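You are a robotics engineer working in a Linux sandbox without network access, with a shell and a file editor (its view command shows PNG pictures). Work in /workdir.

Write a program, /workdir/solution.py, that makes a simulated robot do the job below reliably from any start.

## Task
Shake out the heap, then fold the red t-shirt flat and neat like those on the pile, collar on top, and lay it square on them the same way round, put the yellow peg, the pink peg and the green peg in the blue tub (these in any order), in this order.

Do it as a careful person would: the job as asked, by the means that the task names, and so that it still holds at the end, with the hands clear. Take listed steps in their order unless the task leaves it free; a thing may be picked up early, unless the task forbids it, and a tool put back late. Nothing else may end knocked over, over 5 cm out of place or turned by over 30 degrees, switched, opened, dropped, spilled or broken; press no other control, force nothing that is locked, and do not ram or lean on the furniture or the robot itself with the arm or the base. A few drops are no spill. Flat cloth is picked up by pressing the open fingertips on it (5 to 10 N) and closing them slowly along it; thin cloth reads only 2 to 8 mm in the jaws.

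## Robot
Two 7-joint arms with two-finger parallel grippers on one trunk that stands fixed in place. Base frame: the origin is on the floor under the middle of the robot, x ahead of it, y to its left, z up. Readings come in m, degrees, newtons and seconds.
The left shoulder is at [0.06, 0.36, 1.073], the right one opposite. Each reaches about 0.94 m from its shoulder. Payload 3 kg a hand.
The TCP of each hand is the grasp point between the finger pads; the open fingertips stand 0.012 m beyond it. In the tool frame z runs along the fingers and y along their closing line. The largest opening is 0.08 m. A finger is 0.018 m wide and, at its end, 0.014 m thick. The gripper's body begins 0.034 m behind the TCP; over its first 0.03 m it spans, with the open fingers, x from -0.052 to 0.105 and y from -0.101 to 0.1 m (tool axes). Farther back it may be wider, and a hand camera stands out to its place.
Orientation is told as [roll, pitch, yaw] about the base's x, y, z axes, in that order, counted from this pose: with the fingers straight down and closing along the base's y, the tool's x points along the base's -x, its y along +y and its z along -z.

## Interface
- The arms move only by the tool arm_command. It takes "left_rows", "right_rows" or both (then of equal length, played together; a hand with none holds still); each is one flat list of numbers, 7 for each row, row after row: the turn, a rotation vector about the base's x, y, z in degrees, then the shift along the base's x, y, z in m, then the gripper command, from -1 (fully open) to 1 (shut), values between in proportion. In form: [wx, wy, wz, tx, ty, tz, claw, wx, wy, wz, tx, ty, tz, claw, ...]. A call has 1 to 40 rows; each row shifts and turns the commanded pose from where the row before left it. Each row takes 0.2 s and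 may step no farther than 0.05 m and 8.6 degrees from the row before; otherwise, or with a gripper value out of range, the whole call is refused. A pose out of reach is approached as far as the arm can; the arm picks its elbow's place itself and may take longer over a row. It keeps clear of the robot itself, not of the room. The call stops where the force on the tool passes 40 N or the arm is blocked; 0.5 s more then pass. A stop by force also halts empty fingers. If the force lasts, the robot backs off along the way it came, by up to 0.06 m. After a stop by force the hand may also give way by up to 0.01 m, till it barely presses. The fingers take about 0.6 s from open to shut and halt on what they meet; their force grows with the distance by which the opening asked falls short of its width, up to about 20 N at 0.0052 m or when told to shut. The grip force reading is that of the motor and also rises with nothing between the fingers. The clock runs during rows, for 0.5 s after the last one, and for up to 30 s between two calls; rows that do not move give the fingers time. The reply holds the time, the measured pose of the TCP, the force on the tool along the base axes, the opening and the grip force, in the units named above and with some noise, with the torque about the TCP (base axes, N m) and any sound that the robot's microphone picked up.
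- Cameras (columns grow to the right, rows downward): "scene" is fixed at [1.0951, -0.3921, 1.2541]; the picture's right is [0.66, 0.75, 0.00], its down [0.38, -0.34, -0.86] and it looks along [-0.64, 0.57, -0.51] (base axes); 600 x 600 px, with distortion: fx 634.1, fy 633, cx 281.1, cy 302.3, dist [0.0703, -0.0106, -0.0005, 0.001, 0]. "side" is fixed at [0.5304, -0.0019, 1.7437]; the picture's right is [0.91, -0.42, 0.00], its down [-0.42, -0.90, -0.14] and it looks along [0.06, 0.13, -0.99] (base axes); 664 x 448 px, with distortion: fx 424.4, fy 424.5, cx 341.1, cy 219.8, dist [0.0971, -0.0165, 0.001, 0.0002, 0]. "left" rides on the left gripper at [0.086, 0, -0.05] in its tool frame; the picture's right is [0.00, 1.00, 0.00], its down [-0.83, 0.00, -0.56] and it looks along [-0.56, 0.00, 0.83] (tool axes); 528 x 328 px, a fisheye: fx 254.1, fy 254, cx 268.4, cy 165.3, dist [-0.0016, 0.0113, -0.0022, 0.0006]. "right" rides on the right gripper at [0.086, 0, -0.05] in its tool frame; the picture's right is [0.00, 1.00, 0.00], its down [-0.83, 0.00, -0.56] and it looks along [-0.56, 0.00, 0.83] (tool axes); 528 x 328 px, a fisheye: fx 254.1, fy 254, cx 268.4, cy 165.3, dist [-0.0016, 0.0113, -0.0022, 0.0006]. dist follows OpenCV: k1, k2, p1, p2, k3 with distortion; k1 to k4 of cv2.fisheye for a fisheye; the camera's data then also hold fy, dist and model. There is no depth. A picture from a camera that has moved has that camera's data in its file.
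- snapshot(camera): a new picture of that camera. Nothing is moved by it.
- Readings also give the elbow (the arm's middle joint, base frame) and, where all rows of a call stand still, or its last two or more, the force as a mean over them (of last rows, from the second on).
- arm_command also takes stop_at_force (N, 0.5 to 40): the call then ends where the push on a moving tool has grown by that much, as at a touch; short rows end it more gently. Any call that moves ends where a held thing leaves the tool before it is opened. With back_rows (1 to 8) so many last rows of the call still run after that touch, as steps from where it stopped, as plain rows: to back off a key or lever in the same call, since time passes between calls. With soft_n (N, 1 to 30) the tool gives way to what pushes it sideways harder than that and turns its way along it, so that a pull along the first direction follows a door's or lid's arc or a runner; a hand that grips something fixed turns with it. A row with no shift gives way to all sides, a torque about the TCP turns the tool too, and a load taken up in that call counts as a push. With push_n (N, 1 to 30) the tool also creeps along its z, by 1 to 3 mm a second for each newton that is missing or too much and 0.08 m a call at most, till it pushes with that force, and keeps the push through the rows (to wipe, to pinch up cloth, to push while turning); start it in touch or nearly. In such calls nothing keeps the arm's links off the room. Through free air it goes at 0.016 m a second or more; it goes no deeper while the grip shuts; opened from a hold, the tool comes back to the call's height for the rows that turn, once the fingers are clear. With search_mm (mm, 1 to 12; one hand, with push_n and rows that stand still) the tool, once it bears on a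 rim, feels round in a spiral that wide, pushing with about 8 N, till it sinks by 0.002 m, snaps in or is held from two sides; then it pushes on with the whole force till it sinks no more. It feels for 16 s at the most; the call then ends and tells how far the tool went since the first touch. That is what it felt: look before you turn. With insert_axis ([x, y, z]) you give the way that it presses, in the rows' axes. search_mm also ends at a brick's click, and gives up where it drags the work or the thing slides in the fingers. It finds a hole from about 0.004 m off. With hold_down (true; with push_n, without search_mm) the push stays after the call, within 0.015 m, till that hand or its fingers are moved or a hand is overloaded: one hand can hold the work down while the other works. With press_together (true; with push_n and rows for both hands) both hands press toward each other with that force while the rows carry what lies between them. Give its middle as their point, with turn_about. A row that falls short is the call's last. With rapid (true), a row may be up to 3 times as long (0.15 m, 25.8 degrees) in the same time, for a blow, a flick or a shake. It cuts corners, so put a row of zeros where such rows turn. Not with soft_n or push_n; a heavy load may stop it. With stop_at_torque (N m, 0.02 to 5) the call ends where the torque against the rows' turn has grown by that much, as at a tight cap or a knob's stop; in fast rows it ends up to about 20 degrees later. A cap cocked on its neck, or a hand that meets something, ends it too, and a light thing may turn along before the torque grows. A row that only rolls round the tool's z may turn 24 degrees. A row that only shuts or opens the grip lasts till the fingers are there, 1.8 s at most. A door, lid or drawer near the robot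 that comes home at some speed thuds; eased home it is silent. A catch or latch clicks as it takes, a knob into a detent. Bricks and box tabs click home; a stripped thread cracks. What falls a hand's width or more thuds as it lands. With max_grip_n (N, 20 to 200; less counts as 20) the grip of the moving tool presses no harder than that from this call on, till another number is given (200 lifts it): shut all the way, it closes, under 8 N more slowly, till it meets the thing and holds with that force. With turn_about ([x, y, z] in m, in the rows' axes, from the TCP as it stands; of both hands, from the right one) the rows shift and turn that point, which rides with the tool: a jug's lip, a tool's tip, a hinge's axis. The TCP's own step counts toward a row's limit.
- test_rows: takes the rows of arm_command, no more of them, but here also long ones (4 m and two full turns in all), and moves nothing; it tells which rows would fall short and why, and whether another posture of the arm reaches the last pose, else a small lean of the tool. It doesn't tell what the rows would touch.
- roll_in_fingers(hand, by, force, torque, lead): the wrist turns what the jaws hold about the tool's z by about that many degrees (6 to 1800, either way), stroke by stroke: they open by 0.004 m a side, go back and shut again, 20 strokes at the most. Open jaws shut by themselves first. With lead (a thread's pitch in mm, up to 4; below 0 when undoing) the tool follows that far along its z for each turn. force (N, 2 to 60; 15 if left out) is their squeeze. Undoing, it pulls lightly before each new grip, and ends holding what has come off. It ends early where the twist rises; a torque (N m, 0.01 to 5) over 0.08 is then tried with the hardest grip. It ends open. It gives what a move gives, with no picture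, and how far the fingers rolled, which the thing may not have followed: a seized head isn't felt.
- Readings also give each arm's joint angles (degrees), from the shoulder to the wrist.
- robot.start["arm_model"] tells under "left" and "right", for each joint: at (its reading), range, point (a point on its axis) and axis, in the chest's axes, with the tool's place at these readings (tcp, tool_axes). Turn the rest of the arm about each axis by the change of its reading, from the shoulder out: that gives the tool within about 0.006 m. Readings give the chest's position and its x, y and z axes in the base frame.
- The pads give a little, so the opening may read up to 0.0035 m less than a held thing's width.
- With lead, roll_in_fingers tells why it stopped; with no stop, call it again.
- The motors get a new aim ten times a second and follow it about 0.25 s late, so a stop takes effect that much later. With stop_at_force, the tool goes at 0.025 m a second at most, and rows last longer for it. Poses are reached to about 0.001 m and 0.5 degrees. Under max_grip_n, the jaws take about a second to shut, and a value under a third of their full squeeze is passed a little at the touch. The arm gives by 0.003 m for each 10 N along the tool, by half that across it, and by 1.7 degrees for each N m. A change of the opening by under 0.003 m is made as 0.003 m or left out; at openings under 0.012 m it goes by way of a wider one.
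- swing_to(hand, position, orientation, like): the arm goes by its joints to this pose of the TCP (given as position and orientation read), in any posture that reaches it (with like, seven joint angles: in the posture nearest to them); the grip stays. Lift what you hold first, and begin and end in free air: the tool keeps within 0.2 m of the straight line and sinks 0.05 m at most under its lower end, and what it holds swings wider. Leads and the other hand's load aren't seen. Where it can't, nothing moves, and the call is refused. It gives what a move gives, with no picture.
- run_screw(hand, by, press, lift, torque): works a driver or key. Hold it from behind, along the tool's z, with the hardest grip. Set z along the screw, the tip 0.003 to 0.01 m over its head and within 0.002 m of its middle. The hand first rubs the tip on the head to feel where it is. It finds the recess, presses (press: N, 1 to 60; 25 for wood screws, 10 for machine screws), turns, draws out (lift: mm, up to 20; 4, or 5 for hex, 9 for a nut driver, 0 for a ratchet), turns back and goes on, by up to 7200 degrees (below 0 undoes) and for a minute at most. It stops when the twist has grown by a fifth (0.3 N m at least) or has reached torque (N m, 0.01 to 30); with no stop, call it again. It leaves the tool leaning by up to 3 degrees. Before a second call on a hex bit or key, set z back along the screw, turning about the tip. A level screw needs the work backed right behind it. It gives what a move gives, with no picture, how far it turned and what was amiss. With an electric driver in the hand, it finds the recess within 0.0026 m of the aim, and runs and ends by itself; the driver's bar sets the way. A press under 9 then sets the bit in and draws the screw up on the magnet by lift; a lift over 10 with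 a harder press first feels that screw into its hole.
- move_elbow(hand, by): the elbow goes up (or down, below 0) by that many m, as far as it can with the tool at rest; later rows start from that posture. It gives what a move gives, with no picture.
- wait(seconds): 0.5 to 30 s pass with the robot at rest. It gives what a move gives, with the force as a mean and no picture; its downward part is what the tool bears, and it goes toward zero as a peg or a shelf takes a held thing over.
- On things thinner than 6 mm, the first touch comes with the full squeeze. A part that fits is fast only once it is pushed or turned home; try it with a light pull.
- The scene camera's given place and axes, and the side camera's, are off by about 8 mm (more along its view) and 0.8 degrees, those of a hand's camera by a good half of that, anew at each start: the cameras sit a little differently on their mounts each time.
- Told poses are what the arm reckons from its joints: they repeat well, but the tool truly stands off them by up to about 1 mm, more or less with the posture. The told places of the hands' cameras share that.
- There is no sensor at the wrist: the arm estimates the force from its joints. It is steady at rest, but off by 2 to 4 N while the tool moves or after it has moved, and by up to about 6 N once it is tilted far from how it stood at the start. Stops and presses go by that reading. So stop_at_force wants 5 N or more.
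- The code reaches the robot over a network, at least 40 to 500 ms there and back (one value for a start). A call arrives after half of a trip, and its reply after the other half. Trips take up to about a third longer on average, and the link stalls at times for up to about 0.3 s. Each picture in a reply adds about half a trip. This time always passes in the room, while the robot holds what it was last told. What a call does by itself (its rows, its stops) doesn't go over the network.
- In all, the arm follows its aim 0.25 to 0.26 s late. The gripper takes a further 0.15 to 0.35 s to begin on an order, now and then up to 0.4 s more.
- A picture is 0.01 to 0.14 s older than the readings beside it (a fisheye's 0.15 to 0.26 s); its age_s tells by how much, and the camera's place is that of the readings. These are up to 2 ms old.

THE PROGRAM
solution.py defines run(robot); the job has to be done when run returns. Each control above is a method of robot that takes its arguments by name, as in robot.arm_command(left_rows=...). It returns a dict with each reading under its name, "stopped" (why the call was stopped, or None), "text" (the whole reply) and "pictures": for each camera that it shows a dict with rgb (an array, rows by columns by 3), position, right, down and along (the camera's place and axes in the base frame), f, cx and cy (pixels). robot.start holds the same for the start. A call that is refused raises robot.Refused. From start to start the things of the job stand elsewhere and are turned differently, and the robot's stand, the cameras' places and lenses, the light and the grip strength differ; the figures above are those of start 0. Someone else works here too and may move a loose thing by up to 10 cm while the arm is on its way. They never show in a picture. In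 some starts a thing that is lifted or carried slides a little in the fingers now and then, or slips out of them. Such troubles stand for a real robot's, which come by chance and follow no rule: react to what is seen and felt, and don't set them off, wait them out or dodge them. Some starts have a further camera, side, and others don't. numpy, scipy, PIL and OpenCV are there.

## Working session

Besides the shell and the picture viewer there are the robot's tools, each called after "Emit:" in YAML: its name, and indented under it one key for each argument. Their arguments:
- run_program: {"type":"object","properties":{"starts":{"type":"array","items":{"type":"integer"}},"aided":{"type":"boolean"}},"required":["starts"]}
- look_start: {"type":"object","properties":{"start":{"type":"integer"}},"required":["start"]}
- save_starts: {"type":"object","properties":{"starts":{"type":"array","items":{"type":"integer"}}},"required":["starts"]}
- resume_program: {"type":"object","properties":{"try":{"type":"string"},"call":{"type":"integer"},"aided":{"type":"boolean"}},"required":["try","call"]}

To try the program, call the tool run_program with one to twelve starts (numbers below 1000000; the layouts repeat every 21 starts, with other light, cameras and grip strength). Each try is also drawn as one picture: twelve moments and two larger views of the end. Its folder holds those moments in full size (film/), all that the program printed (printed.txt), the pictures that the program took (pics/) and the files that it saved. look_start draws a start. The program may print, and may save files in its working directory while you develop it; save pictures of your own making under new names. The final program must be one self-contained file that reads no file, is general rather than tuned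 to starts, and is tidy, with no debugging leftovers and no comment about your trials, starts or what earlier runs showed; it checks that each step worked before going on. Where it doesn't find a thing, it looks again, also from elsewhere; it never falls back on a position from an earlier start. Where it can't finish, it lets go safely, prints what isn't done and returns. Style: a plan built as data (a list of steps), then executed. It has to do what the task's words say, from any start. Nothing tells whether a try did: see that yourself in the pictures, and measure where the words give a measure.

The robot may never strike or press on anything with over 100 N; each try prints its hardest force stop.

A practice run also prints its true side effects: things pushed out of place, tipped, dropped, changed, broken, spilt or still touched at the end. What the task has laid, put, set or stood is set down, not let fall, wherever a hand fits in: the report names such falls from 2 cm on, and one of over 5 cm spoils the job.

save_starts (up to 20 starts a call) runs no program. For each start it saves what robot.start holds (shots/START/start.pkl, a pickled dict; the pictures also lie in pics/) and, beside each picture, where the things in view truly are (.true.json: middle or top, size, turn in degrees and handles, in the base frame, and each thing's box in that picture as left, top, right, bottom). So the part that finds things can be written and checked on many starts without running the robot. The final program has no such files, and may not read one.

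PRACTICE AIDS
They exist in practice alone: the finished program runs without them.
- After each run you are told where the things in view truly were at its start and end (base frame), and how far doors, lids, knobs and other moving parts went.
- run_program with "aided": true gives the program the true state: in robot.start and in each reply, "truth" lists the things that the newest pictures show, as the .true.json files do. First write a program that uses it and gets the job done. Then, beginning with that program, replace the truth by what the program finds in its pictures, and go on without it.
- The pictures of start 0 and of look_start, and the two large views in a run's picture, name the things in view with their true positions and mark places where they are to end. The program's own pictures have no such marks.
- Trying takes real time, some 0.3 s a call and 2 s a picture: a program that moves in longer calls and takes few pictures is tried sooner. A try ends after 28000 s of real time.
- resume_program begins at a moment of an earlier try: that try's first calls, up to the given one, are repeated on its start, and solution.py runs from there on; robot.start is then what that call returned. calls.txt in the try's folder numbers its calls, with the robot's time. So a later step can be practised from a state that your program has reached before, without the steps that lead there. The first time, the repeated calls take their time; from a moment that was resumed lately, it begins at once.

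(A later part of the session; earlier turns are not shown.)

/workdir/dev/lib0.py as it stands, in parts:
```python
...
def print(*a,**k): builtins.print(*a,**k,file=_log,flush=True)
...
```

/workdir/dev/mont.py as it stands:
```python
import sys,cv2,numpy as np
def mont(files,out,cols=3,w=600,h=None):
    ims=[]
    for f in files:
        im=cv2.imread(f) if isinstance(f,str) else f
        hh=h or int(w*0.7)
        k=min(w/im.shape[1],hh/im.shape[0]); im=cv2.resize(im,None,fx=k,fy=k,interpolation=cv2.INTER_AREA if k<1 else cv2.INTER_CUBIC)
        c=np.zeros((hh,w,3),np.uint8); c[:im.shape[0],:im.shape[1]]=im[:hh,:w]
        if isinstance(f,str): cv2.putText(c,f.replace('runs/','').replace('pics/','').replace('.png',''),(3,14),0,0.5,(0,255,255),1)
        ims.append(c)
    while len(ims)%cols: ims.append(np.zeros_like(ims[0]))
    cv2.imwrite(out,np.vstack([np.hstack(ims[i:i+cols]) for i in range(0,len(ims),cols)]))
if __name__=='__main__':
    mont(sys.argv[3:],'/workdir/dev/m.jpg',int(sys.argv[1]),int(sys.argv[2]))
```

Emit:
run_program:
  starts: [0,1,2,3,4,5,6,7,8,10,11,19]
  aided: true

```text
start 0: the program ran to its end; ended at 268 s after 112 calls; force stops 2, the hardest at 41 N; side effects: none; picture: runs/031_start0/film.png
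truly, at the start (base frame, m): small red t-shirt middle [0.77, -0.113, 0.775], its own corners (two of the hem, then the upper outer ends) [[0.763, -0.157, 0.741], [0.743, -0.107, 0.742], [0.76, 0.003, 0.741], [0.828, -0.153, 0.741]], the middle of its top edge [0.771, -0.083, 0.796], 18% lying open; yellow peg middle [0.555, 0.381, 0.749], turned -144.0 degrees; peg tub top [0.643, 0.187, 0.744], turned -58.0 degrees; pink peg middle [0.641, 0.384, 0.749], turned -94.0 degrees; green peg middle [0.702, 0.365, 0.749], turned -90.0 degrees; blue tub middle [0.643, 0.187, 0.765], turned -58.0 degrees
truly, at the end (base frame, m): small red t-shirt middle [0.747, -0.138, 0.752], its own corners (two of the hem, then the upper outer ends) [[0.749, -0.369, 0.76], [0.615, -0.16, 0.742], [0.772, 0.103, 0.755], [0.613, -0.247, 0.741]], the middle of its top edge [0.797, -0.099, 0.742], 35% lying open; yellow peg middle [0.555, 0.381, 0.749], turned -144.0 degrees; peg tub top [0.643, 0.187, 0.744], turned -58.0 degrees; pink peg middle [0.641, 0.384, 0.749], turned -94.0 degrees; green peg middle [0.702, 0.365, 0.749], turned -90.0 degrees; blue tub middle [0.643, 0.187, 0.765], turned -58.0 degrees; washing basket middle [0.791, -0.487, 0.785], turned -5.0 degrees
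Setback at 'shake out the heap': stopped in row 3 (left hand): the force on the tool passed its limit at 41 N (the readings are from after the stop); the commanded pose is now the measured one
Setback at 'shake out the heap': the left hand has no cloth
Setback at 'shake out the heap': stopped in row 12 (left hand): the force on the tool passed its limit at 40 N (the readings are from after the stop); the commanded pose is now the measured one
Not done: shake out the heap; spread the shirt out; fold its sides under; fold it in half; bring the pile within reach; lay the shirt on the pile; slide the pile back to its place; put the yellow peg in the tub; put the pink peg in the tub; put the green peg in the tub

start 1: the program ran to its end; ended at 307 s after 139 calls; force stops 3, the hardest at 42 N; side effects: none; picture: runs/031_start1/film.png
truly, at the start (base frame, m): small red t-shirt middle [0.773, -0.041, 0.772], its own corners (two of the hem, then the upper outer ends) [[0.694, -0.046, 0.741], [0.766, -0.037, 0.741], [0.822, -0.139, 0.741], [0.718, 0.036, 0.741]], the middle of its top edge [0.857, -0.063, 0.745], 21% lying open; yellow peg middle [0.574, 0.437, 0.749], turned -91.0 degrees; peg tub top [0.632, 0.259, 0.744], turned -89.0 degrees; pink peg middle [0.634, 0.416, 0.749], turned -93.0 degrees; green peg middle [0.701, 0.436, 0.749], turned -104.0 degrees; blue tub middle [0.632, 0.259, 0.765], turned -89.0 degrees
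truly, at the end (base frame, m): small red t-shirt middle [0.748, -0.088, 0.752], its own corners (two of the hem, then the upper outer ends) [[0.599, -0.045, 0.742], [0.77, -0.259, 0.741], [0.786, -0.278, 0.761], [0.814, 0.132, 0.764]], the middle of its top edge [0.68, -0.057, 0.748], 39% lying open; yellow peg middle [0.574, 0.437, 0.749], turned -91.0 degrees; peg tub top [0.632, 0.259, 0.744], turned -89.0 degrees; pink peg middle [0.634, 0.416, 0.749], turned -93.0 degrees; green peg middle [0.701, 0.436, 0.749], turned -104.0 degrees; blue tub middle [0.632, 0.259, 0.765], turned -89.0 degrees; washing basket middle [0.78, -0.45, 0.785], turned -5.0 degrees
Setback at 'shake out the heap': stopped in row 12 (left hand): the force on the tool passed its limit at 40 N (the readings are from after the stop); the commanded pose is now the measured one
Setback at 'shake out the heap': stopped in row 3 (left hand): the force on the tool passed its limit at 42 N (the readings are from after the stop); the commanded pose is now the measured one
Setback at 'shake out the heap': stopped in row 12 (left hand): the force on the tool passed its limit at 40 N (the readings are from after the stop); the commanded pose is now the measured one
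Not done: shake out the heap; spread the shirt out; fold its sides under; fold it in half; bring the pile within reach; lay the shirt on the pile; slide the pile back to its place; put the yellow peg in the tub; put the pink peg in the tub; put the green peg in the tub

start 2: the program ran to its end; ended at 307 s after 135 calls; force stops 2, the hardest at 40 N; side effects: tee basket is still touched; child tee is still touched; picture: runs/031_start2/film.png
truly, at the start (base frame, m): small red t-shirt middle [0.767, -0.11, 0.772], its own corners (two of the hem, then the upper outer ends) [[0.846, -0.105, 0.741], [0.774, -0.114, 0.741], [0.718, -0.011, 0.741], [0.822, -0.186, 0.741]], the middle of its top edge [0.683, -0.087, 0.745], 20% lying open; yellow peg middle [0.584, 0.412, 0.749], turned -92.0 degrees; peg tub top [0.608, 0.218, 0.744], turned -97.0 degrees; pink peg middle [0.635, 0.358, 0.749], turned -83.0 degrees; green peg middle [0.687, 0.375, 0.749], turned -92.0 degrees; blue tub middle [0.608, 0.218, 0.765], turned -97.0 degrees
truly, at the end (base frame, m): small red t-shirt middle [0.743, -0.17, 0.747], its own corners (two of the hem, then the upper outer ends) [[0.802, -0.415, 0.742], [0.616, -0.183, 0.754], [0.791, 0.094, 0.751], [0.598, -0.317, 0.742]], the middle of its top edge [0.654, -0.062, 0.742], 51% lying open; yellow peg middle [0.584, 0.412, 0.749], turned -92.0 degrees; peg tub top [0.608, 0.218, 0.744], turned -97.0 degrees; pink peg middle [0.635, 0.358, 0.749], turned -83.0 degrees; green peg middle [0.687, 0.375, 0.749], turned -92.0 degrees; washing basket middle [0.723, -0.52, 0.785], turned -5.0 degrees; blue tub middle [0.608, 0.218, 0.765], turned -97.0 degrees
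Setback at 'fold its sides under': the shirt does not lie as this step needs
Setback at 'spread the shirt out': stopped in row 7 (left hand): the force on the tool passed its limit at 40 N (the readings are from after the stop); the commanded pose is now the measured one
Setback at 'spread the shirt out': the left hand fell short of [  0.617  -0.197   0.764 -47.608   6.742  -7.386] at [  0.622  -0.173   0.899 -51.552   6.124  -6.757]
Not done: spread the shirt out; fold its sides under; fold it in half; bring the pile within reach; lay the shirt on the pile; slide the pile back to its place; put the yellow peg in the tub; put the pink peg in the tub; put the green peg in the tub

start 3: the program ran to its end; ended at 592 s after 227 calls; force stops 8, the hardest at 40 N; side effects: none; picture: runs/031_start3/film.png
truly, at the start (base frame, m): small red t-shirt middle [0.77, -0.063, 0.775], its own corners (two of the hem, then the upper outer ends) [[0.763, -0.107, 0.741], [0.743, -0.057, 0.742], [0.76, 0.053, 0.741], [0.828, -0.103, 0.741]], the middle of its top edge [0.771, -0.033, 0.796], 18% lying open; yellow peg middle [0.561, 0.465, 0.749], turned 102.0 degrees; peg tub top [0.635, 0.287, 0.744], turned -67.0 degrees; pink peg middle [0.621, 0.459, 0.749], turned -80.0 degrees; green peg middle [0.69, 0.451, 0.749], turned -70.0 degrees; blue tub middle [0.635, 0.287, 0.765], turned -67.0 degrees; folded green t-shirt middle [0.889, 0.269, 0.771], turned -95.0 degrees; folded blue t-shirt middle [0.89, 0.266, 0.75], turned -97.0 degrees
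truly, at the end (base frame, m): small red t-shirt middle [0.77, -0.063, 0.747], its own corners (two of the hem, then the upper outer ends) [[0.863, -0.294, 0.745], [0.73, -0.257, 0.742], [0.561, 0.028, 0.741], [0.795, 0.025, 0.748]], the middle of its top edge [0.781, 0.122, 0.742], 65% lying open; yellow peg middle [0.561, 0.465, 0.749], turned 102.0 degrees; peg tub top [0.635, 0.287, 0.744], turned -67.0 degrees; pink peg middle [0.621, 0.459, 0.749], turned -80.0 degrees; green peg middle [0.69, 0.451, 0.749], turned -70.0 degrees; blue tub middle [0.635, 0.287, 0.765], turned -67.0 degrees; washing basket middle [0.726, -0.458, 0.785], turned -2.0 degrees
Setback at 'shake out the heap': the shirt does not hang open
Setback at 'spread the shirt out': stopped in row 3 (left hand): the held thing left the tool; the commanded pose is now the measured one
Setback at 'fold its sides under': the shirt does not lie as this step needs
Not done: fold its sides under; fold it in half; bring the pile within reach; lay the shirt on the pile; slide the pile back to its place; put the yellow peg in the tub; put the pink peg in the tub; put the green peg in the tub

start 4: the program ran to its end; ended at 247 s after 101 calls; force stops 2, the hardest at 43 N; side effects: none; picture: runs/031_start4/film.png
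truly, at the start (base frame, m): small red t-shirt middle [0.773, -0.041, 0.772], its own corners (two of the hem, then the upper outer ends) [[0.694, -0.046, 0.741], [0.766, -0.037, 0.741], [0.822, -0.139, 0.741], [0.718, 0.036, 0.741]], the middle of its top edge [0.857, -0.063, 0.745], 21% lying open; yellow peg middle [0.564, 0.46, 0.749], turned -70.0 degrees; peg tub top [0.62, 0.277, 0.744], turned -76.0 degrees; pink peg middle [0.629, 0.464, 0.749], turned -107.0 degrees; green peg middle [0.702, 0.442, 0.749], turned -91.0 degrees; blue tub middle [0.62, 0.277, 0.765], turned -76.0 degrees
truly, at the end (base frame, m): small red t-shirt middle [0.762, -0.097, 0.747], its own corners (two of the hem, then the upper outer ends) [[0.682, -0.315, 0.742], [0.871, -0.319, 0.742], [0.795, 0.001, 0.756], [0.557, -0.001, 0.75]], the middle of its top edge [0.777, 0.096, 0.742], 70% lying open; yellow peg middle [0.564, 0.46, 0.749], turned -70.0 degrees; peg tub top [0.62, 0.277, 0.744], turned -76.0 degrees; pink peg middle [0.629, 0.464, 0.749], turned -107.0 degrees; green peg middle [0.702, 0.442, 0.749], turned -91.0 degrees; blue tub middle [0.62, 0.277, 0.765], turned -76.0 degrees; washing basket middle [0.808, -0.445, 0.785], turned 0.0 degrees
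Setback at 'fold its sides under': the shirt does not lie as this step needs
Setback at 'spread the shirt out': stopped in row 27 (right hand): the force on the tool passed its limit at 40 N (the readings are from after the stop); the commanded pose is now the measured one
Setback at 'shake out the heap': stopped in row 3 (right hand): the force on the tool passed its limit at 43 N (the readings are from after the stop); the commanded pose is now the measured one
Not done: shake out the heap; spread the shirt out; fold its sides under; fold it in half; bring the pile within reach; lay the shirt on the pile; slide the pile back to its place; put the yellow peg in the tub; put the pink peg in the tub; put the green peg in the tub

start 5: the program ran to its end; ended at 291 s after 116 calls; force stops 0; side effects: none; picture: runs/031_start5/film.png
truly, at the start (base frame, m): small red t-shirt middle [0.767, -0.009, 0.772], its own corners (two of the hem, then the upper outer ends) [[0.846, -0.005, 0.741], [0.774, -0.014, 0.741], [0.718, 0.089, 0.741], [0.822, -0.086, 0.741]], the middle of its top edge [0.683, 0.013, 0.745], 20% lying open; yellow peg middle [0.57, 0.5, 0.749], turned -91.0 degrees; peg tub top [0.624, 0.276, 0.744], turned -72.0 degrees; pink peg middle [0.629, 0.446, 0.749], turned -101.0 degrees; green peg middle [0.688, 0.472, 0.749], turned -105.0 degrees; blue tub middle [0.624, 0.276, 0.765], turned -72.0 degrees
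truly, at the end (base frame, m): small red t-shirt middle [0.714, 0.028, 0.75], its own corners (two of the hem, then the upper outer ends) [[0.61, -0.174, 0.742], [0.625, -0.118, 0.742], [0.717, 0.1, 0.748], [0.774, 0.093, 0.749]], the middle of its top edge [0.779, 0.202, 0.742], 50% lying open; yellow peg middle [0.57, 0.5, 0.749], turned -91.0 degrees; peg tub top [0.618, 0.28, 0.744], turned -71.0 degrees; pink peg middle [0.629, 0.446, 0.749], turned -101.0 degrees; green peg middle [0.688, 0.472, 0.749], turned -105.0 degrees; blue tub middle [0.618, 0.28, 0.765], turned -71.0 degrees; washing basket middle [0.791, -0.361, 0.785], turned 8.0 degrees
Setback at 'fold its sides under': the right hand can't get at the fold line
Setback at 'fold its sides under': the right hand can't get at the fold line
Setback at 'fold it in half': the shirt does not lie as this step needs
Not done: fold it in half; bring the pile within reach; lay the shirt on the pile; slide the pile back to its place; put the yellow peg in the tub; put the pink peg in the tub; put the green peg in the tub

start 6: the program ran to its end; ended at 380 s after 159 calls; force stops 1, the hardest at 40 N; side effects: none; picture: runs/031_start6/film.png
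truly, at the start (base frame, m): small red t-shirt middle [0.767, -0.109, 0.772], its own corners (two of the hem, then the upper outer ends) [[0.846, -0.105, 0.741], [0.774, -0.114, 0.741], [0.718, -0.011, 0.741], [0.822, -0.186, 0.741]], the middle of its top edge [0.683, -0.087, 0.745], 20% lying open; yellow peg middle [0.555, 0.422, 0.749], turned -33.0 degrees; peg tub top [0.606, 0.209, 0.744], turned -86.0 degrees; pink peg middle [0.634, 0.337, 0.749], turned -102.0 degrees; green peg middle [0.705, 0.384, 0.749], turned -111.0 degrees; blue tub middle [0.606, 0.209, 0.765], turned -86.0 degrees
truly, at the end (base frame, m): small red t-shirt middle [0.692, -0.08, 0.745], its own corners (two of the hem, then the upper outer ends) [[0.547, -0.309, 0.755], [0.801, -0.298, 0.742], [0.908, 0.006, 0.75], [0.619, 0.014, 0.741]], the middle of its top edge [0.689, 0.114, 0.742], 85% lying open; yellow peg middle [0.555, 0.422, 0.749], turned -33.0 degrees; peg tub top [0.606, 0.209, 0.744], turned -86.0 degrees; pink peg middle [0.634, 0.337, 0.749], turned -102.0 degrees; green peg middle [0.705, 0.384, 0.749], turned -111.0 degrees; blue tub middle [0.606, 0.209, 0.765], turned -86.0 degrees; washing basket middle [0.726, -0.488, 0.785], turned -11.0 degrees
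Setback at 'fold its sides under': the shirt does not lie as this step needs
Setback at 'fold its sides under': the shirt does not lie as this step needs
Setback at 'fold its sides under': the shirt does not lie as this step needs
Not done: fold its sides under; fold it in half; bring the pile within reach; lay the shirt on the pile; slide the pile back to its place; put the yellow peg in the tub; put the pink peg in the tub; put the green peg in the tub

start 7: the program ran to its end; ended at 700 s after 237 calls; force stops 5, the hardest at 40 N; side effects: none; picture: runs/031_start7/film.png
truly, at the start (base frame, m): small red t-shirt middle [0.77, -0.037, 0.775], its own corners (two of the hem, then the upper outer ends) [[0.777, 0.007, 0.741], [0.797, -0.043, 0.742], [0.779, -0.153, 0.741], [0.712, 0.003, 0.741]], the middle of its top edge [0.769, -0.066, 0.797], 18% lying open; yellow peg middle [0.584, 0.42, 0.749], turned -93.0 degrees; peg tub top [0.641, 0.296, 0.744], turned -94.0 degrees; pink peg middle [0.63, 0.442, 0.749], turned -83.0 degrees; green peg middle [0.684, 0.449, 0.749], turned -96.0 degrees; blue tub middle [0.641, 0.296, 0.765], turned -94.0 degrees
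truly, at the end (base frame, m): small red t-shirt middle [0.695, -0.054, 0.783], its own corners (two of the hem, then the upper outer ends) [[0.715, -0.052, 0.741], [0.68, -0.037, 0.764], [0.659, -0.032, 0.826], [0.762, -0.031, 0.741]], the middle of its top edge [0.702, 0.004, 0.747], 13% lying open; yellow peg middle [0.584, 0.42, 0.749], turned -93.0 degrees; peg tub top [0.641, 0.296, 0.744], turned -94.0 degrees; pink peg middle [0.63, 0.442, 0.749], turned -83.0 degrees; green peg middle [0.684, 0.449, 0.749], turned -96.0 degrees; blue tub middle [0.641, 0.296, 0.765], turned -94.0 degrees
Setback at 'shake out the heap': the shirt does not hang open
Setback at 'shake out the heap': the shirt does not hang open
Setback at 'shake out the heap': stopped in row 12 (left hand): the held thing left the tool; the commanded pose is now the measured one
Not done: shake out the heap; spread the shirt out; fold its sides under; fold it in half; bring the pile within reach; lay the shirt on the pile; slide the pile back to its place; put the yellow peg in the tub; put the pink peg in the tub; put the green peg in the tub

start 8: the program ran to its end; ended at 345 s after 143 calls; force stops 1, the hardest at 40 N; side effects: none; picture: runs/031_start8/film.png
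truly, at the start (base frame, m): small red t-shirt middle [0.77, -0.013, 0.775], its own corners (two of the hem, then the upper outer ends) [[0.763, -0.057, 0.741], [0.743, -0.007, 0.742], [0.76, 0.103, 0.741], [0.828, -0.053, 0.741]], the middle of its top edge [0.771, 0.017, 0.796], 18% lying open; yellow peg middle [0.57, 0.49, 0.749], turned -93.0 degrees; peg tub top [0.626, 0.324, 0.744], turned -85.0 degrees; pink peg middle [0.633, 0.49, 0.749], turned -107.0 degrees; green peg middle [0.709, 0.501, 0.749], turned -59.0 degrees; blue tub middle [0.626, 0.324, 0.765], turned -85.0 degrees
truly, at the end (base frame, m): small red t-shirt middle [0.757, -0.084, 0.749], its own corners (two of the hem, then the upper outer ends) [[0.616, -0.099, 0.742], [0.781, -0.249, 0.742], [0.64, -0.249, 0.75], [0.807, 0.182, 0.751]], the middle of its top edge [0.659, 0.008, 0.742], 50% lying open; yellow peg middle [0.57, 0.49, 0.749], turned -93.0 degrees; peg tub top [0.626, 0.324, 0.744], turned -85.0 degrees; pink peg middle [0.633, 0.49, 0.749], turned -107.0 degrees; green peg middle [0.709, 0.501, 0.749], turned -59.0 degrees; washing basket middle [0.727, -0.413, 0.785], turned 3.0 degrees; blue tub middle [0.626, 0.324, 0.765], turned -85.0 degrees
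Setback at 'shake out the heap': the shirt does not hang open
Setback at 'spread the shirt out': no hand gets at the shoulder
Setback at 'spread the shirt out': no hand gets at the shoulder
Not done: spread the shirt out; fold its sides under; fold it in half; bring the pile within reach; lay the shirt on the pile; slide the pile back to its place; put the yellow peg in the tub; put the pink peg in the tub; put the green peg in the tub

start 10: the program ran to its end; ended at 335 s after 142 calls; force stops 0; side effects: none; picture: runs/031_start10/film.png
truly, at the start (base frame, m): small red t-shirt middle [0.773, 0.009, 0.772], its own corners (two of the hem, then the upper outer ends) [[0.694, 0.004, 0.741], [0.766, 0.013, 0.741], [0.822, -0.089, 0.741], [0.718, 0.086, 0.741]], the middle of its top edge [0.857, -0.013, 0.745], 21% lying open; yellow peg middle [0.57, 0.49, 0.749], turned -90.0 degrees; peg tub top [0.642, 0.324, 0.744], turned -57.0 degrees; pink peg middle [0.627, 0.47, 0.749], turned -91.0 degrees; green peg middle [0.683, 0.474, 0.749], turned -94.0 degrees; blue tub middle [0.642, 0.324, 0.765], turned -57.0 degrees
truly, at the end (base frame, m): small red t-shirt middle [0.678, 0.008, 0.745], its own corners (two of the hem, then the upper outer ends) [[0.528, -0.22, 0.742], [0.816, -0.214, 0.742], [0.909, 0.121, 0.744], [0.623, 0.105, 0.745]], the middle of its top edge [0.664, 0.205, 0.742], 87% lying open; yellow peg middle [0.57, 0.49, 0.749], turned -90.0 degrees; peg tub top [0.642, 0.324, 0.744], turned -57.0 degrees; pink peg middle [0.627, 0.47, 0.749], turned -91.0 degrees; green peg middle [0.683, 0.474, 0.749], turned -94.0 degrees; blue tub middle [0.642, 0.324, 0.765], turned -57.0 degrees; washing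 basket middle [0.794, -0.364, 0.785], turned 12.0 degrees
Setback at 'spread the shirt out': no hand gets at the shoulder
Setback at 'fold its sides under': the shirt does not lie as this step needs
Setback at 'fold its sides under': the right hand can't get at the fold line
Not done: fold its sides under; fold it in half; bring the pile within reach; lay the shirt on the pile; slide the pile back to its place; put the yellow peg in the tub; put the pink peg in the tub; put the green peg in the tub

start 11: the program ran to its end; ended at 510 s after 194 calls; force stops 1, the hardest at 40 N; side effects: none; picture: runs/031_start11/film.png
truly, at the start (base frame, m): small red t-shirt middle [0.77, -0.113, 0.775], its own corners (two of the hem, then the upper outer ends) [[0.763, -0.157, 0.741], [0.743, -0.107, 0.742], [0.76, 0.003, 0.741], [0.828, -0.153, 0.741]], the middle of its top edge [0.771, -0.083, 0.796], 18% lying open; yellow peg middle [0.547, 0.441, 0.749], turned 102.0 degrees; peg tub top [0.607, 0.237, 0.744], turned -88.0 degrees; pink peg middle [0.625, 0.406, 0.749], turned -75.0 degrees; green peg middle [0.677, 0.394, 0.749], turned -85.0 degrees; blue tub middle [0.607, 0.237, 0.765], turned -88.0 degrees
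truly, at the end (base frame, m): small red t-shirt middle [0.791, -0.126, 0.749], its own corners (two of the hem, then the upper outer ends) [[0.817, -0.302, 0.754], [0.864, -0.331, 0.751], [0.795, -0.038, 0.757], [0.562, -0.064, 0.745]], the middle of its top edge [0.773, 0.056, 0.742], 59% lying open; yellow peg middle [0.547, 0.441, 0.749], turned 102.0 degrees; peg tub top [0.607, 0.237, 0.744], turned -88.0 degrees; pink peg middle [0.625, 0.406, 0.749], turned -75.0 degrees; green peg middle [0.677, 0.394, 0.749], turned -85.0 degrees; blue tub middle [0.607, 0.237, 0.765], turned -88.0 degrees; washing basket middle [0.768, -0.492, 0.785], turned -1.0 degrees
Setback at 'shake out the heap': the shirt does not hang open
Setback at 'spread the shirt out': no hand gets at the shoulder
Setback at 'fold its sides under': the shirt does not lie as this step needs
Not done: fold its sides under; fold it in half; bring the pile within reach; lay the shirt on the pile; slide the pile back to its place; put the yellow peg in the tub; put the pink peg in the tub; put the green peg in the tub

start 19: the program ran to its end; ended at 545 s after 216 calls; force stops 2, the hardest at 40 N; side effects: none; picture: runs/031_start19/film.png
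truly, at the start (base frame, m): small red t-shirt middle [0.767, -0.01, 0.772], its own corners (two of the hem, then the upper outer ends) [[0.846, -0.005, 0.741], [0.774, -0.014, 0.741], [0.718, 0.089, 0.741], [0.822, -0.086, 0.741]], the middle of its top edge [0.683, 0.013, 0.745], 20% lying open; yellow peg middle [0.58, 0.504, 0.749], turned -101.0 degrees; peg tub top [0.645, 0.342, 0.744], turned -96.0 degrees; pink peg middle [0.63, 0.505, 0.749], turned -95.0 degrees; green peg middle [0.687, 0.482, 0.749], turned -74.0 degrees; blue tub middle [0.645, 0.342, 0.765], turned -96.0 degrees
truly, at the end (base frame, m): small red t-shirt middle [0.768, -0.01, 0.746], its own corners (two of the hem, then the upper outer ends) [[0.859, 0.229, 0.742], [0.677, 0.199, 0.746], [0.549, -0.118, 0.748], [0.784, -0.11, 0.75]], the middle of its top edge [0.796, -0.2, 0.742], 71% lying open; yellow peg middle [0.58, 0.504, 0.749], turned -101.0 degrees; peg tub top [0.645, 0.342, 0.744], turned -96.0 degrees; pink peg middle [0.63, 0.505, 0.749], turned -95.0 degrees; green peg middle [0.687, 0.482, 0.749], turned -74.0 degrees; blue tub middle [0.645, 0.342, 0.765], turned -96.0 degrees; washing basket middle [0.797, -0.401, 0.785], turned 8.0 degrees
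Setback at 'fold its sides under': the shirt does not lie as this step needs
Setback at 'fold its sides under': the shirt does not lie as this step needs
Setback at 'fold its sides under': the shirt does not lie as this step needs
Not done: fold its sides under; fold it in half; bring the pile within reach; lay the shirt on the pile; slide the pile back to its place; put the yellow peg in the tub; put the pink peg in the tub; put the green peg in the tub
```

```bash
cd /workdir && for s in 0 1 2 3 4 5 6 7 8 10 11 19; do echo "== $s"; grep -E '^(STEP|SETBACK|LIE|FLAT|SHAPE|LANE)' runs/031_start$s/log.txt | cut -c1-130; done
```

```text
== 0
STEP find the table and the heap 0.0
LANE [-0.356  0.124] 0.4800000000000004
STEP shake out the heap 18.1
LANE [-0.358  0.124] 0.48200000000000043
LIE [ 0.422 -0.161  2.346] 1 0.0
LIE [ 0.422 -0.161  2.346] 1 0.0
LIE [  0.933  -0.139 177.976] -1 0.15625
LIE [  0.933  -0.139 177.976] -1 0.15625
SETBACK shake out the heap stopped in row 3 (left hand): the force on the tool passed its limit at 41 N (the readings are from aft
STEP shake out the heap 227.8
LANE [-0.35   0.126] 0.4760000000000004
SETBACK shake out the heap the left hand has no cloth
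STEP shake out the heap 250.7
LANE [-0.348  0.124] 0.4720000000000004
SETBACK shake out the heap stopped in row 12 (left hand): the force on the tool passed its limit at 40 N (the readings are from af
== 1
STEP find the table and the heap 0.0
LANE [-0.348  0.172] 0.5200000000000005
STEP shake out the heap 15.9
LANE [-0.346  0.172] 0.5180000000000005
SETBACK shake out the heap stopped in row 12 (left hand): the force on the tool passed its limit at 40 N (the readings are from af
STEP shake out the heap 137.2
LANE [-0.344  0.176] 0.5200000000000005
LIE [ 0.581 -0.232 44.261] 1 0.875
LIE [ 0.581 -0.232 44.261] 1 0.875
SETBACK shake out the heap stopped in row 3 (left hand): the force on the tool passed its limit at 42 N (the readings are from aft
STEP shake out the heap 291.6
LANE [-0.338  0.168] 0.5060000000000004
SETBACK shake out the heap stopped in row 12 (left hand): the force on the tool passed its limit at 40 N (the readings are from af
== 2
STEP find the table and the heap 0.0
LANE [-0.392  0.158] 0.5500000000000005
STEP shake out the heap 17.0
LANE [-0.416  0.16 ] 0.5760000000000005
LIE [  0.92   -0.152 180.373] 1 0.28125
LIE [  0.92   -0.152 180.373] 1 0.28125
LIE [  0.621   0.003 325.039] -1 0.96875
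STEP spread the shirt out 135.4
LIE [  0.621   0.003 325.039] -1 0.96875
LIE [  0.621   0.003 325.039] -1 0.96875
STEP fold its sides under 164.5
SETBACK fold its sides under the shirt does not lie as this step needs
LIE [ 0.688 -0.355 80.812] 1 0.0
STEP shake out the heap 174.6
LANE [-0.412  0.158] 0.5700000000000005
LIE [  0.64   -0.059 328.297] -1 1.0
STEP spread the shirt out 260.4
LIE [  0.64   -0.059 328.297] -1 1.0
LIE [  0.64   -0.059 328.297] -1 1.0
SETBACK spread the shirt out stopped in row 7 (left hand): the force on the tool passed its limit at 40 N (the readings are from a
LIE [  0.644  -0.051 327.392] -1 1.0
STEP spread the shirt out 290.1
LIE [  0.644  -0.051 327.392] -1 1.0
LIE [  0.644  -0.051 327.392] -1 1.0
SETBACK spread the shirt out the left hand fell short of [  0.617  -0.197   0.764 -47.608   6.742  -7.386] at [  0.622  -0.173   0
== 3
STEP find the table and the heap 0.0
LANE [-0.334  0.212] 0.5460000000000005
STEP shake out the heap 18.1
LANE [-0.334  0.212] 0.5460000000000005
SETBACK shake out the heap the shirt does not hang open
STEP shake out the heap 233.1
LANE [-0.334  0.212] 0.5460000000000005
LIE [  0.944  -0.086 183.34 ] 1 0.15625
LIE [  0.944  -0.086 183.34 ] 1 0.15625
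LIE [  0.652   0.09  311.093] -1 0.5
LIE [  0.652   0.09  311.093] -1 0.5
LIE [  0.625   0.089 315.067] -1 0.75
STEP spread the shirt out 396.5
LIE [  0.625   0.089 315.067] -1 0.75
LIE [  0.625   0.089 315.067] -1 0.75
SETBACK spread the shirt out stopped in row 3 (left hand): the held thing left the tool; the commanded pose is now the measured on
STEP shake out the heap 457.8
LANE [-0.336  0.214] 0.5500000000000005
LIE [  0.653   0.123 313.065] -1 0.875
STEP spread the shirt out 546.4
LIE [  0.653   0.123 313.065] -1 0.875
LIE [  0.653   0.123 313.065] -1 0.875
STEP fold its sides under 582.2
SETBACK fold its sides under the shirt does not lie as this step needs
== 4
STEP find the table and the heap 0.0
LANE [-0.347  0.196] 0.5425102725929907
STEP shake out the heap 19.0
LANE [-0.36  0.2 ] 0.5600000000000005
LIE [  0.937  -0.092 186.078] -1 0.25
LIE [  0.937  -0.092 186.078] -1 0.25
LIE [  0.619   0.09  315.31 ] -1 1.0
STEP spread the shirt out 150.8
LIE [  0.619   0.09  315.31 ] -1 1.0
LIE [  0.619   0.09  315.31 ] -1 1.0
STEP fold its sides under 187.3
SETBACK fold its sides under the shirt does not lie as this step needs
LIE [  0.789   0.107 267.357] -1 0.875
STEP spread the shirt out 198.8
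LIE [  0.789   0.107 267.357] -1 0.875
LIE [  0.789   0.107 267.357] -1 0.875
SETBACK spread the shirt out stopped in row 27 (right hand): the force on the tool passed its limit at 40 N (the readings are from
STEP shake out the heap 221.7
LANE [-0.36  0.2 ] 0.5600000000000005
SETBACK shake out the heap stopped in row 3 (right hand): the force on the tool passed its limit at 43 N (the readings are from af
== 5
STEP find the table and the heap 0.0
LANE [-0.238  0.22 ] 0.4580000000000004
STEP shake out the heap 18.5
LANE [-0.234  0.22 ] 0.4540000000000004
LIE [  0.605   0.177 317.211] -1 0.75
STEP spread the shirt out 112.5
LIE [  0.605   0.177 317.211] -1 0.75
LIE [  0.605   0.177 317.211] -1 0.75
STEP fold its sides under 166.0
FLAT [  0.689   0.205 263.621] 1 0.6721311475409836 0.003116 [ 0.009 -0.012]
FLAT [  0.689   0.205 263.621] 1 0.6721311475409836 0.003116 [ 0.009 -0.012]
SETBACK fold its sides under the right hand can't get at the fold line
FLAT [  0.689   0.205 263.761] 1 0.6557377049180327 0.0031119999999999997 [ 0.008 -0.013]
STEP fold its sides under 178.6
FLAT [  0.689   0.205 263.761] 1 0.6557377049180327 0.0031119999999999997 [ 0.008 -0.013]
FLAT [  0.689   0.205 263.761] 1 0.6557377049180327 0.0031119999999999997 [ 0.008 -0.013]
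SETBACK fold its sides under the right hand can't get at the fold line
LIE [  0.683   0.202 265.225] 1 0.75
STEP spread the shirt out 192.7
LIE [  0.683   0.202 265.225] 1 0.75
LIE [  0.683   0.202 265.225] 1 0.75
STEP fold its sides under 244.4
FLAT [  0.769   0.203 270.172] -1 0.8688524590163934 0.003036 [-0.008 -0.001]
FLAT [  0.769   0.203 270.172] -1 0.8688524590163934 0.003036 [-0.008 -0.001]
STEP fold it in half 280.4
SETBACK fold it in half the shirt does not lie as this step needs
== 6
STEP find the table and the heap 0.0
LANE [-0.356  0.144] 0.5000000000000004
STEP shake out the heap 17.7
LANE [-0.358  0.144] 0.5020000000000004
LIE [  0.932  -0.121 184.329] -1 0.125
LIE [  0.932  -0.121 184.329] -1 0.125
LIE [  0.608   0.015 321.101] -1 0.96875
STEP spread the shirt out 142.2
LIE [  0.608   0.015 321.101] -1 0.96875
LIE [  0.608   0.015 321.101] -1 0.96875
STEP fold its sides under 178.2
SETBACK fold its sides under the shirt does not lie as this step needs
LIE [  0.662   0.074 273.05 ] 1 0.875
STEP spread the shirt out 189.5
LIE [  0.662   0.074 273.05 ] 1 0.875
LIE [  0.662   0.074 273.05 ] 1 0.875
STEP fold its sides under 235.2
FLAT [  0.743   0.088 269.043] 1 0.5245901639344263 0.003032 [0.01  0.004]
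SETBACK fold its sides under the shirt does not lie as this step needs
FLAT [  0.744   0.089 269.385] -1 0.47540983606557374 0.002976 [0.008 0.003]
STEP shake out the heap 246.9
LANE [-0.346  0.142] 0.48800000000000043
LIE [  0.649   0.049 313.696] -1 0.875
STEP spread the shirt out 334.7
LIE [  0.649   0.049 313.696] -1 0.875
LIE [  0.649   0.049 313.696] -1 0.875
STEP fold its sides under 370.0
FLAT [  0.717   0.12  266.837] -1 0.5573770491803278 0.003016 [-0.018  0.002]
SETBACK fold its sides under the shirt does not lie as this step needs
== 7
STEP find the table and the heap 0.0
LANE [-0.312  0.246] 0.5580000000000005
STEP shake out the heap 20.7
LANE [-0.312  0.246] 0.5580000000000005
LIE [  1.031  -0.21  137.661] 1 0.09375
LIE [  1.031  -0.21  137.661] 1 0.09375
SETBACK shake out the heap the shirt does not hang open
STEP shake out the heap 243.7
LANE [-0.312  0.246] 0.5580000000000005
LIE [  1.     -0.172 138.005] 1 0.0625
LIE [  1.     -0.172 138.005] 1 0.0625
SETBACK shake out the heap the shirt does not hang open
STEP shake out the heap 480.1
LANE [-0.308  0.244] 0.5520000000000005
SETBACK shake out the heap stopped in row 12 (left hand): the held thing left the tool; the commanded pose is now the measured one
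== 8
STEP find the table and the heap 0.0
LANE [-0.302  0.234] 0.5360000000000005
STEP shake out the heap 16.9
LANE [-0.298  0.236] 0.5340000000000005
LIE [  0.973  -0.047 176.002] -1 0.09375
LIE [  0.973  -0.047 176.002] -1 0.09375
LIE [ 0.38  -0.068  6.856] 1 0.03125
LIE [ 0.38  -0.068  6.856] 1 0.03125
LIE [ 0.38  -0.093  0.559] 1 0.0
LIE [ 0.38  -0.093  0.559] 1 0.0
SETBACK shake out the heap the shirt does not hang open
STEP shake out the heap 207.1
LANE [-0.296  0.234] 0.5300000000000005
LIE [  0.645   0.019 328.041] -1 0.90625
STEP spread the shirt out 293.8
LIE [  0.645   0.019 328.041] -1 0.90625
LIE [  0.645   0.019 328.041] -1 0.90625
SETBACK spread the shirt out no hand gets at the shoulder
LIE [  0.647   0.011 331.415] -1 0.90625
STEP spread the shirt out 324.3
LIE [  0.647   0.011 331.415] -1 0.90625
LIE [  0.647   0.011 331.415] -1 0.90625
SETBACK spread the shirt out no hand gets at the shoulder
== 10
STEP find the table and the heap 0.0
LANE [-0.234  0.25 ] 0.48400000000000043
STEP shake out the heap 16.3
LANE [-0.234  0.25 ] 0.48400000000000043
LIE [  0.641   0.039 336.299] -1 0.75
STEP spread the shirt out 102.1
LIE [  0.641   0.039 336.299] -1 0.75
LIE [  0.641   0.039 336.299] -1 0.75
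SETBACK spread the shirt out no hand gets at the shoulder
LIE [ 0.415 -0.079  1.507] 1 0.0
STEP shake out the heap 134.2
LANE [-0.238  0.25 ] 0.48800000000000043
LIE [  0.614   0.173 316.398] -1 0.875
STEP spread the shirt out 218.0
LIE [  0.614   0.173 316.398] -1 0.875
LIE [  0.614   0.173 316.398] -1 0.875
STEP fold its sides under 268.9
SETBACK fold its sides under the shirt does not lie as this step needs
LIE [  0.749   0.187 281.143] -1 0.96875
STEP spread the shirt out 280.1
LIE [  0.749   0.187 281.143] -1 0.96875
LIE [  0.749   0.187 281.143] -1 0.96875
STEP fold its sides under 326.7
FLAT [  0.659   0.208 272.636] 1 0.6065573770491803 0.003472 [0.002 0.007]
FLAT [  0.659   0.208 272.636] 1 0.6065573770491803 0.003472 [0.002 0.007]
SETBACK fold its sides under the right hand can't get at the fold line
== 11
STEP find the table and the heap 0.0
LANE [-0.374  0.156] 0.5300000000000005
STEP shake out the heap 18.6
LANE [-0.372  0.154] 0.5260000000000005
LIE [  0.955  -0.127 180.434] 1 0.15625
LIE [  0.955  -0.127 180.434] 1 0.15625
LIE [  1.02    0.034 217.716] -1 0.1875
LIE [  1.02    0.034 217.716] -1 0.1875
LIE [  0.938  -0.03  194.288] 1 0.21875
LIE [  0.938  -0.03  194.288] 1 0.21875
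SETBACK shake out the heap the shirt does not hang open
STEP shake out the heap 229.7
LANE [-0.368  0.156] 0.5240000000000005
LIE [  0.639  -0.074 334.69 ] -1 0.9375
STEP spread the shirt out 321.3
LIE [  0.639  -0.074 334.69 ] -1 0.9375
LIE [  0.639  -0.074 334.69 ] -1 0.9375
SETBACK spread the shirt out no hand gets at the shoulder
LIE [  0.643  -0.081 336.771] -1 1.0
STEP shake out the heap 357.8
LANE [-0.362  0.158] 0.5200000000000005
LIE [  0.608   0.041 317.776] -1 0.9375
STEP spread the shirt out 451.2
LIE [  0.608   0.041 317.776] -1 0.9375
LIE [  0.608   0.041 317.776] -1 0.9375
STEP fold its sides under 500.4
SETBACK fold its sides under the shirt does not lie as this step needs
== 19
STEP find the table and the heap 0.0
LANE [-0.288  0.268] 0.5560000000000005
STEP shake out the heap 18.9
LANE [-0.288  0.268] 0.5560000000000005
LIE [  0.935  -0.014 187.76 ] -1 0.03125
LIE [  0.935  -0.014 187.76 ] -1 0.03125
LIE [  0.715   0.201 303.693] -1 0.6875
STEP spread the shirt out 145.1
LIE [  0.715   0.201 303.693] -1 0.6875
LIE [  0.715   0.201 303.693] -1 0.6875
STEP fold its sides under 181.7
SETBACK fold its sides under the shirt does not lie as this step needs
LIE [  0.684   0.209 278.939] -1 0.0
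STEP shake out the heap 194.1
LANE [-0.286  0.268] 0.5540000000000005
LIE [  0.603   0.083 330.696] -1 0.875
STEP spread the shirt out 290.1
LIE [  0.603   0.083 330.696] -1 0.875
LIE [  0.603   0.083 330.696] -1 0.875
STEP fold its sides under 322.6
SETBACK fold its sides under the shirt does not lie as this step needs
LIE [  0.75    0.146 265.725] -1 0.59375
STEP shake out the heap 335.5
LANE [-0.29   0.268] 0.5580000000000005
LIE [  0.893   0.178 242.178] -1 0.125
LIE [  0.893   0.178 242.178] -1 0.125
LIE [0.402 0.029 0.073] 1 0.03125
LIE [0.402 0.029 0.073] 1 0.03125
LIE [ 0.636 -0.171 48.582] 1 1.0
STEP spread the shirt out 496.2
LIE [ 0.636 -0.171 48.582] 1 1.0
LIE [ 0.636 -0.171 48.582] 1 1.0
STEP fold its sides under 533.6
SETBACK fold its sides under the shirt does not lie as this step needs
```

```bash
cd /workdir && ls runs/031_start19/ | head -80 | tr '\n' ' '; python3 dev/mont.py 5 390 $(ls runs/031_start19/v*.jpg | head -30)
```

```text
calls.txt film film.png log.txt pics printed.txt solution.py v01_first.jpg v01_first.pkl v02_look.jpg v02_look.pkl v03_look.jpg v03_look.pkl v04_look.jpg v04_look.pkl v05_look.jpg v05_look.pkl v06_look.jpg v06_look.pkl v07_look.jpg v07_look.pkl v08_look.jpg v08_look.pkl v09_look.jpg v09_look.pkl v10_look.jpg v10_look.pkl v11_look.jpg v11_look.pkl v12_look.jpg v12_look.pkl v13_look.jpg v13_look.pkl v14_look.jpg v14_look.pkl v15_look.jpg v15_look.pkl v16_look.jpg v16_look.pkl v17_look.jpg v17_look.pkl v18_look.jpg v18_look.pkl v19_look.jpg v19_look.pkl v20_look.jpg v20_look.pkl v21_look.jpg v21_look.pkl v22_look.jpg v22_look.pkl v23_end.jpg 
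```

View /workdir/dev/m.jpg

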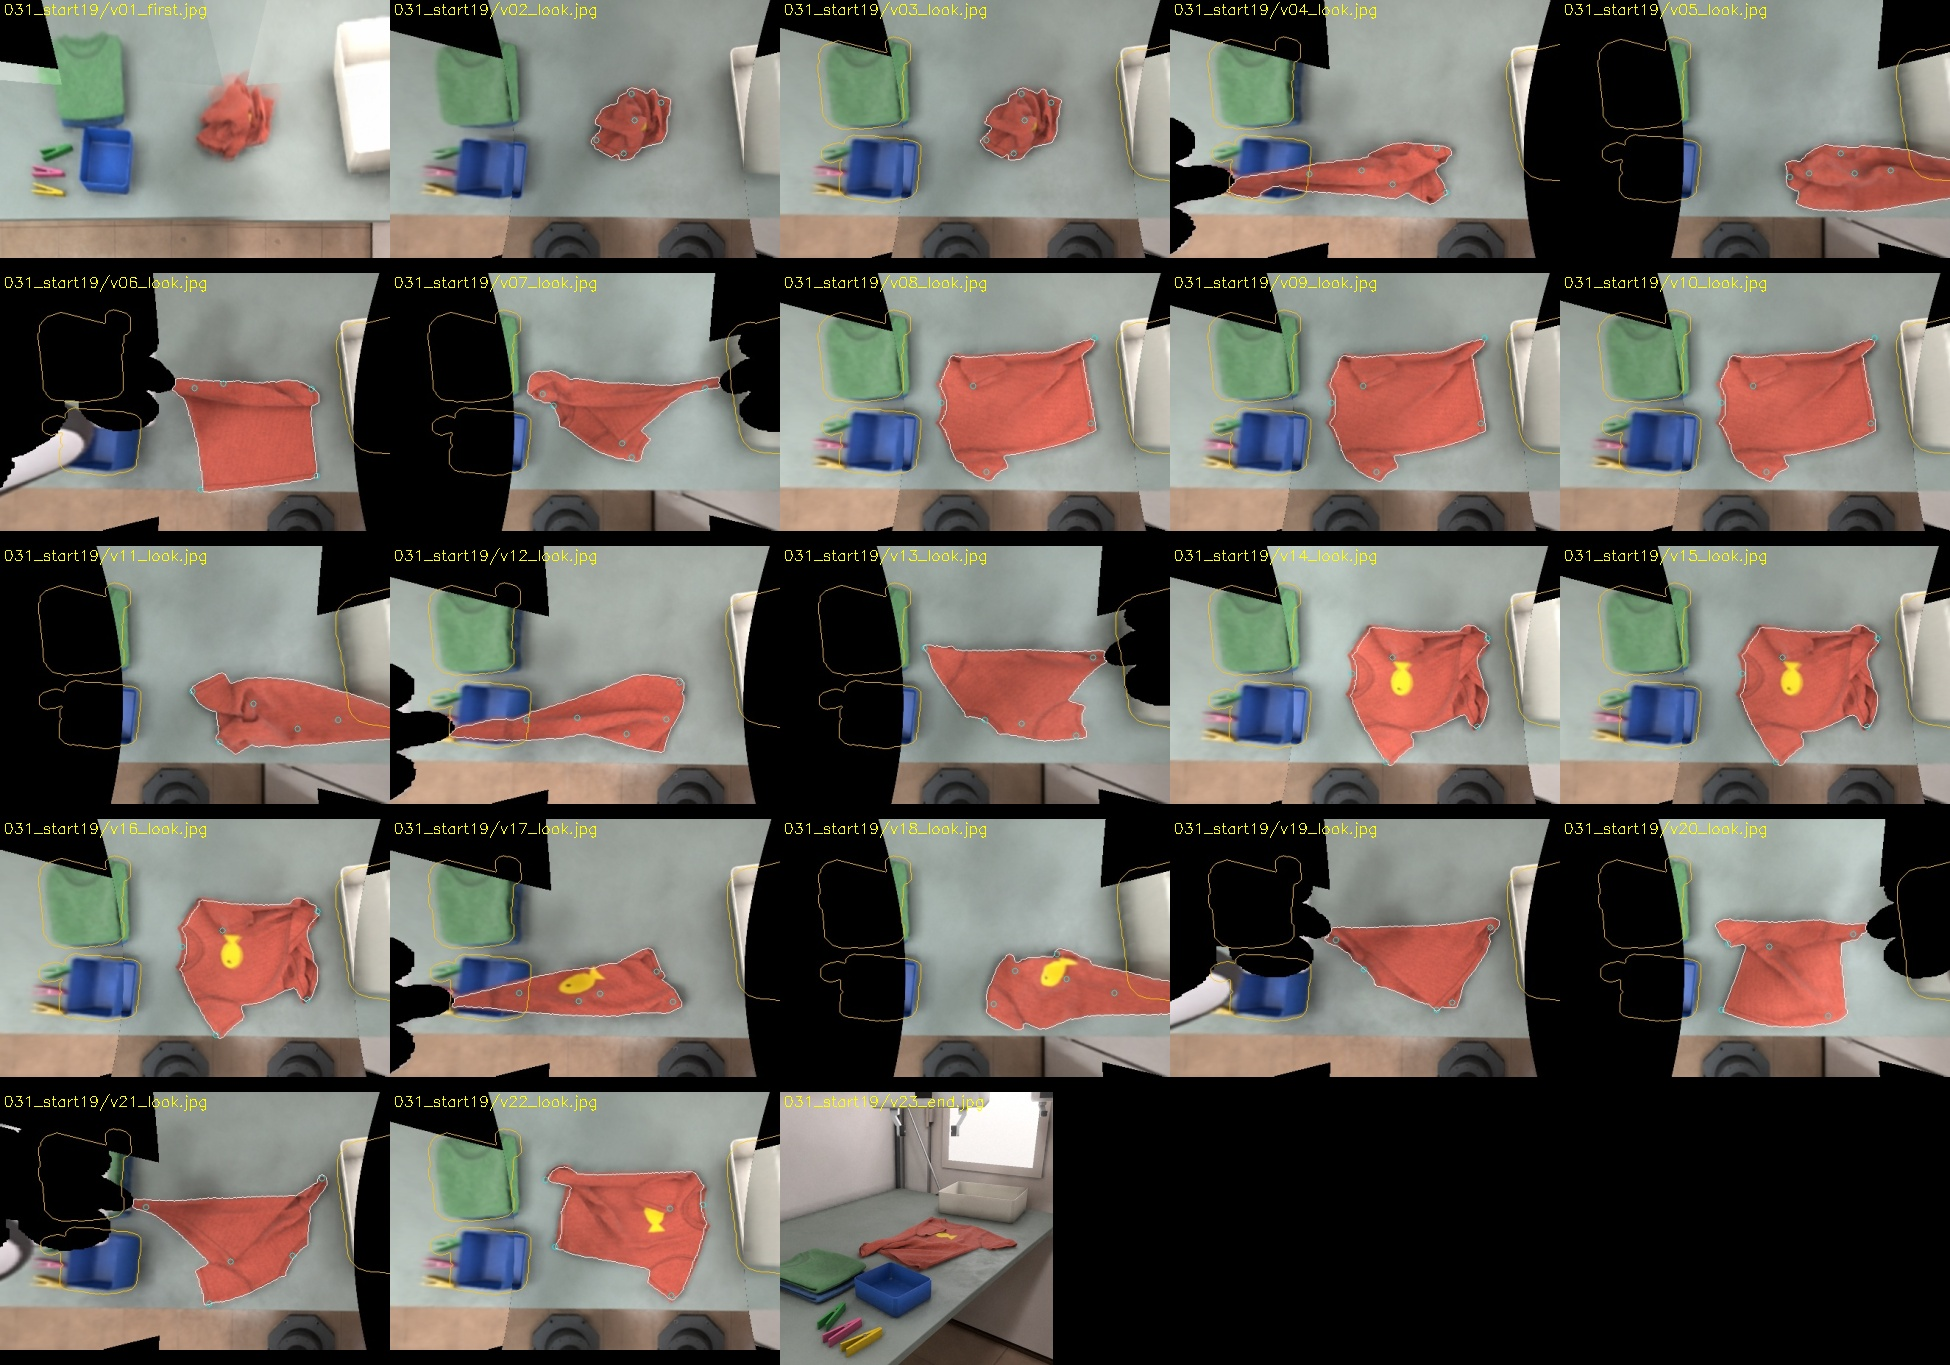

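```bash
cd /workdir && cat > dev/after.py <<'E'
"""after.py RUN step-substring cols w : the first dump after each HANG in that step"""
import sys,glob,re,subprocess
run,key=sys.argv[1:3]; out=[]
for d in sorted(glob.glob(f'/workdir/runs/{run}*'),key=lambda d:int(d.split('start')[1])):
    step='';hang=False
    for l in open(d+'/log.txt'):
        if l.startswith('STEP'): step=l
        if l.startswith('HANG'): hang=key in step
        if l.startswith('DUMP') and hang: out.append(d.replace('/workdir/','')+'/'+l.split()[1]+'.jpg'); hang=False
print(len(out))
a,b=(int(x) for x in sys.argv[5:7]) if len(sys.argv)>5 else (0,99)
subprocess.run(['python3','dev/mont.py',*sys.argv[3:5],*out[a:b]])
E
python3 dev/after.py 031 spread 5 390
```

```text
14
```

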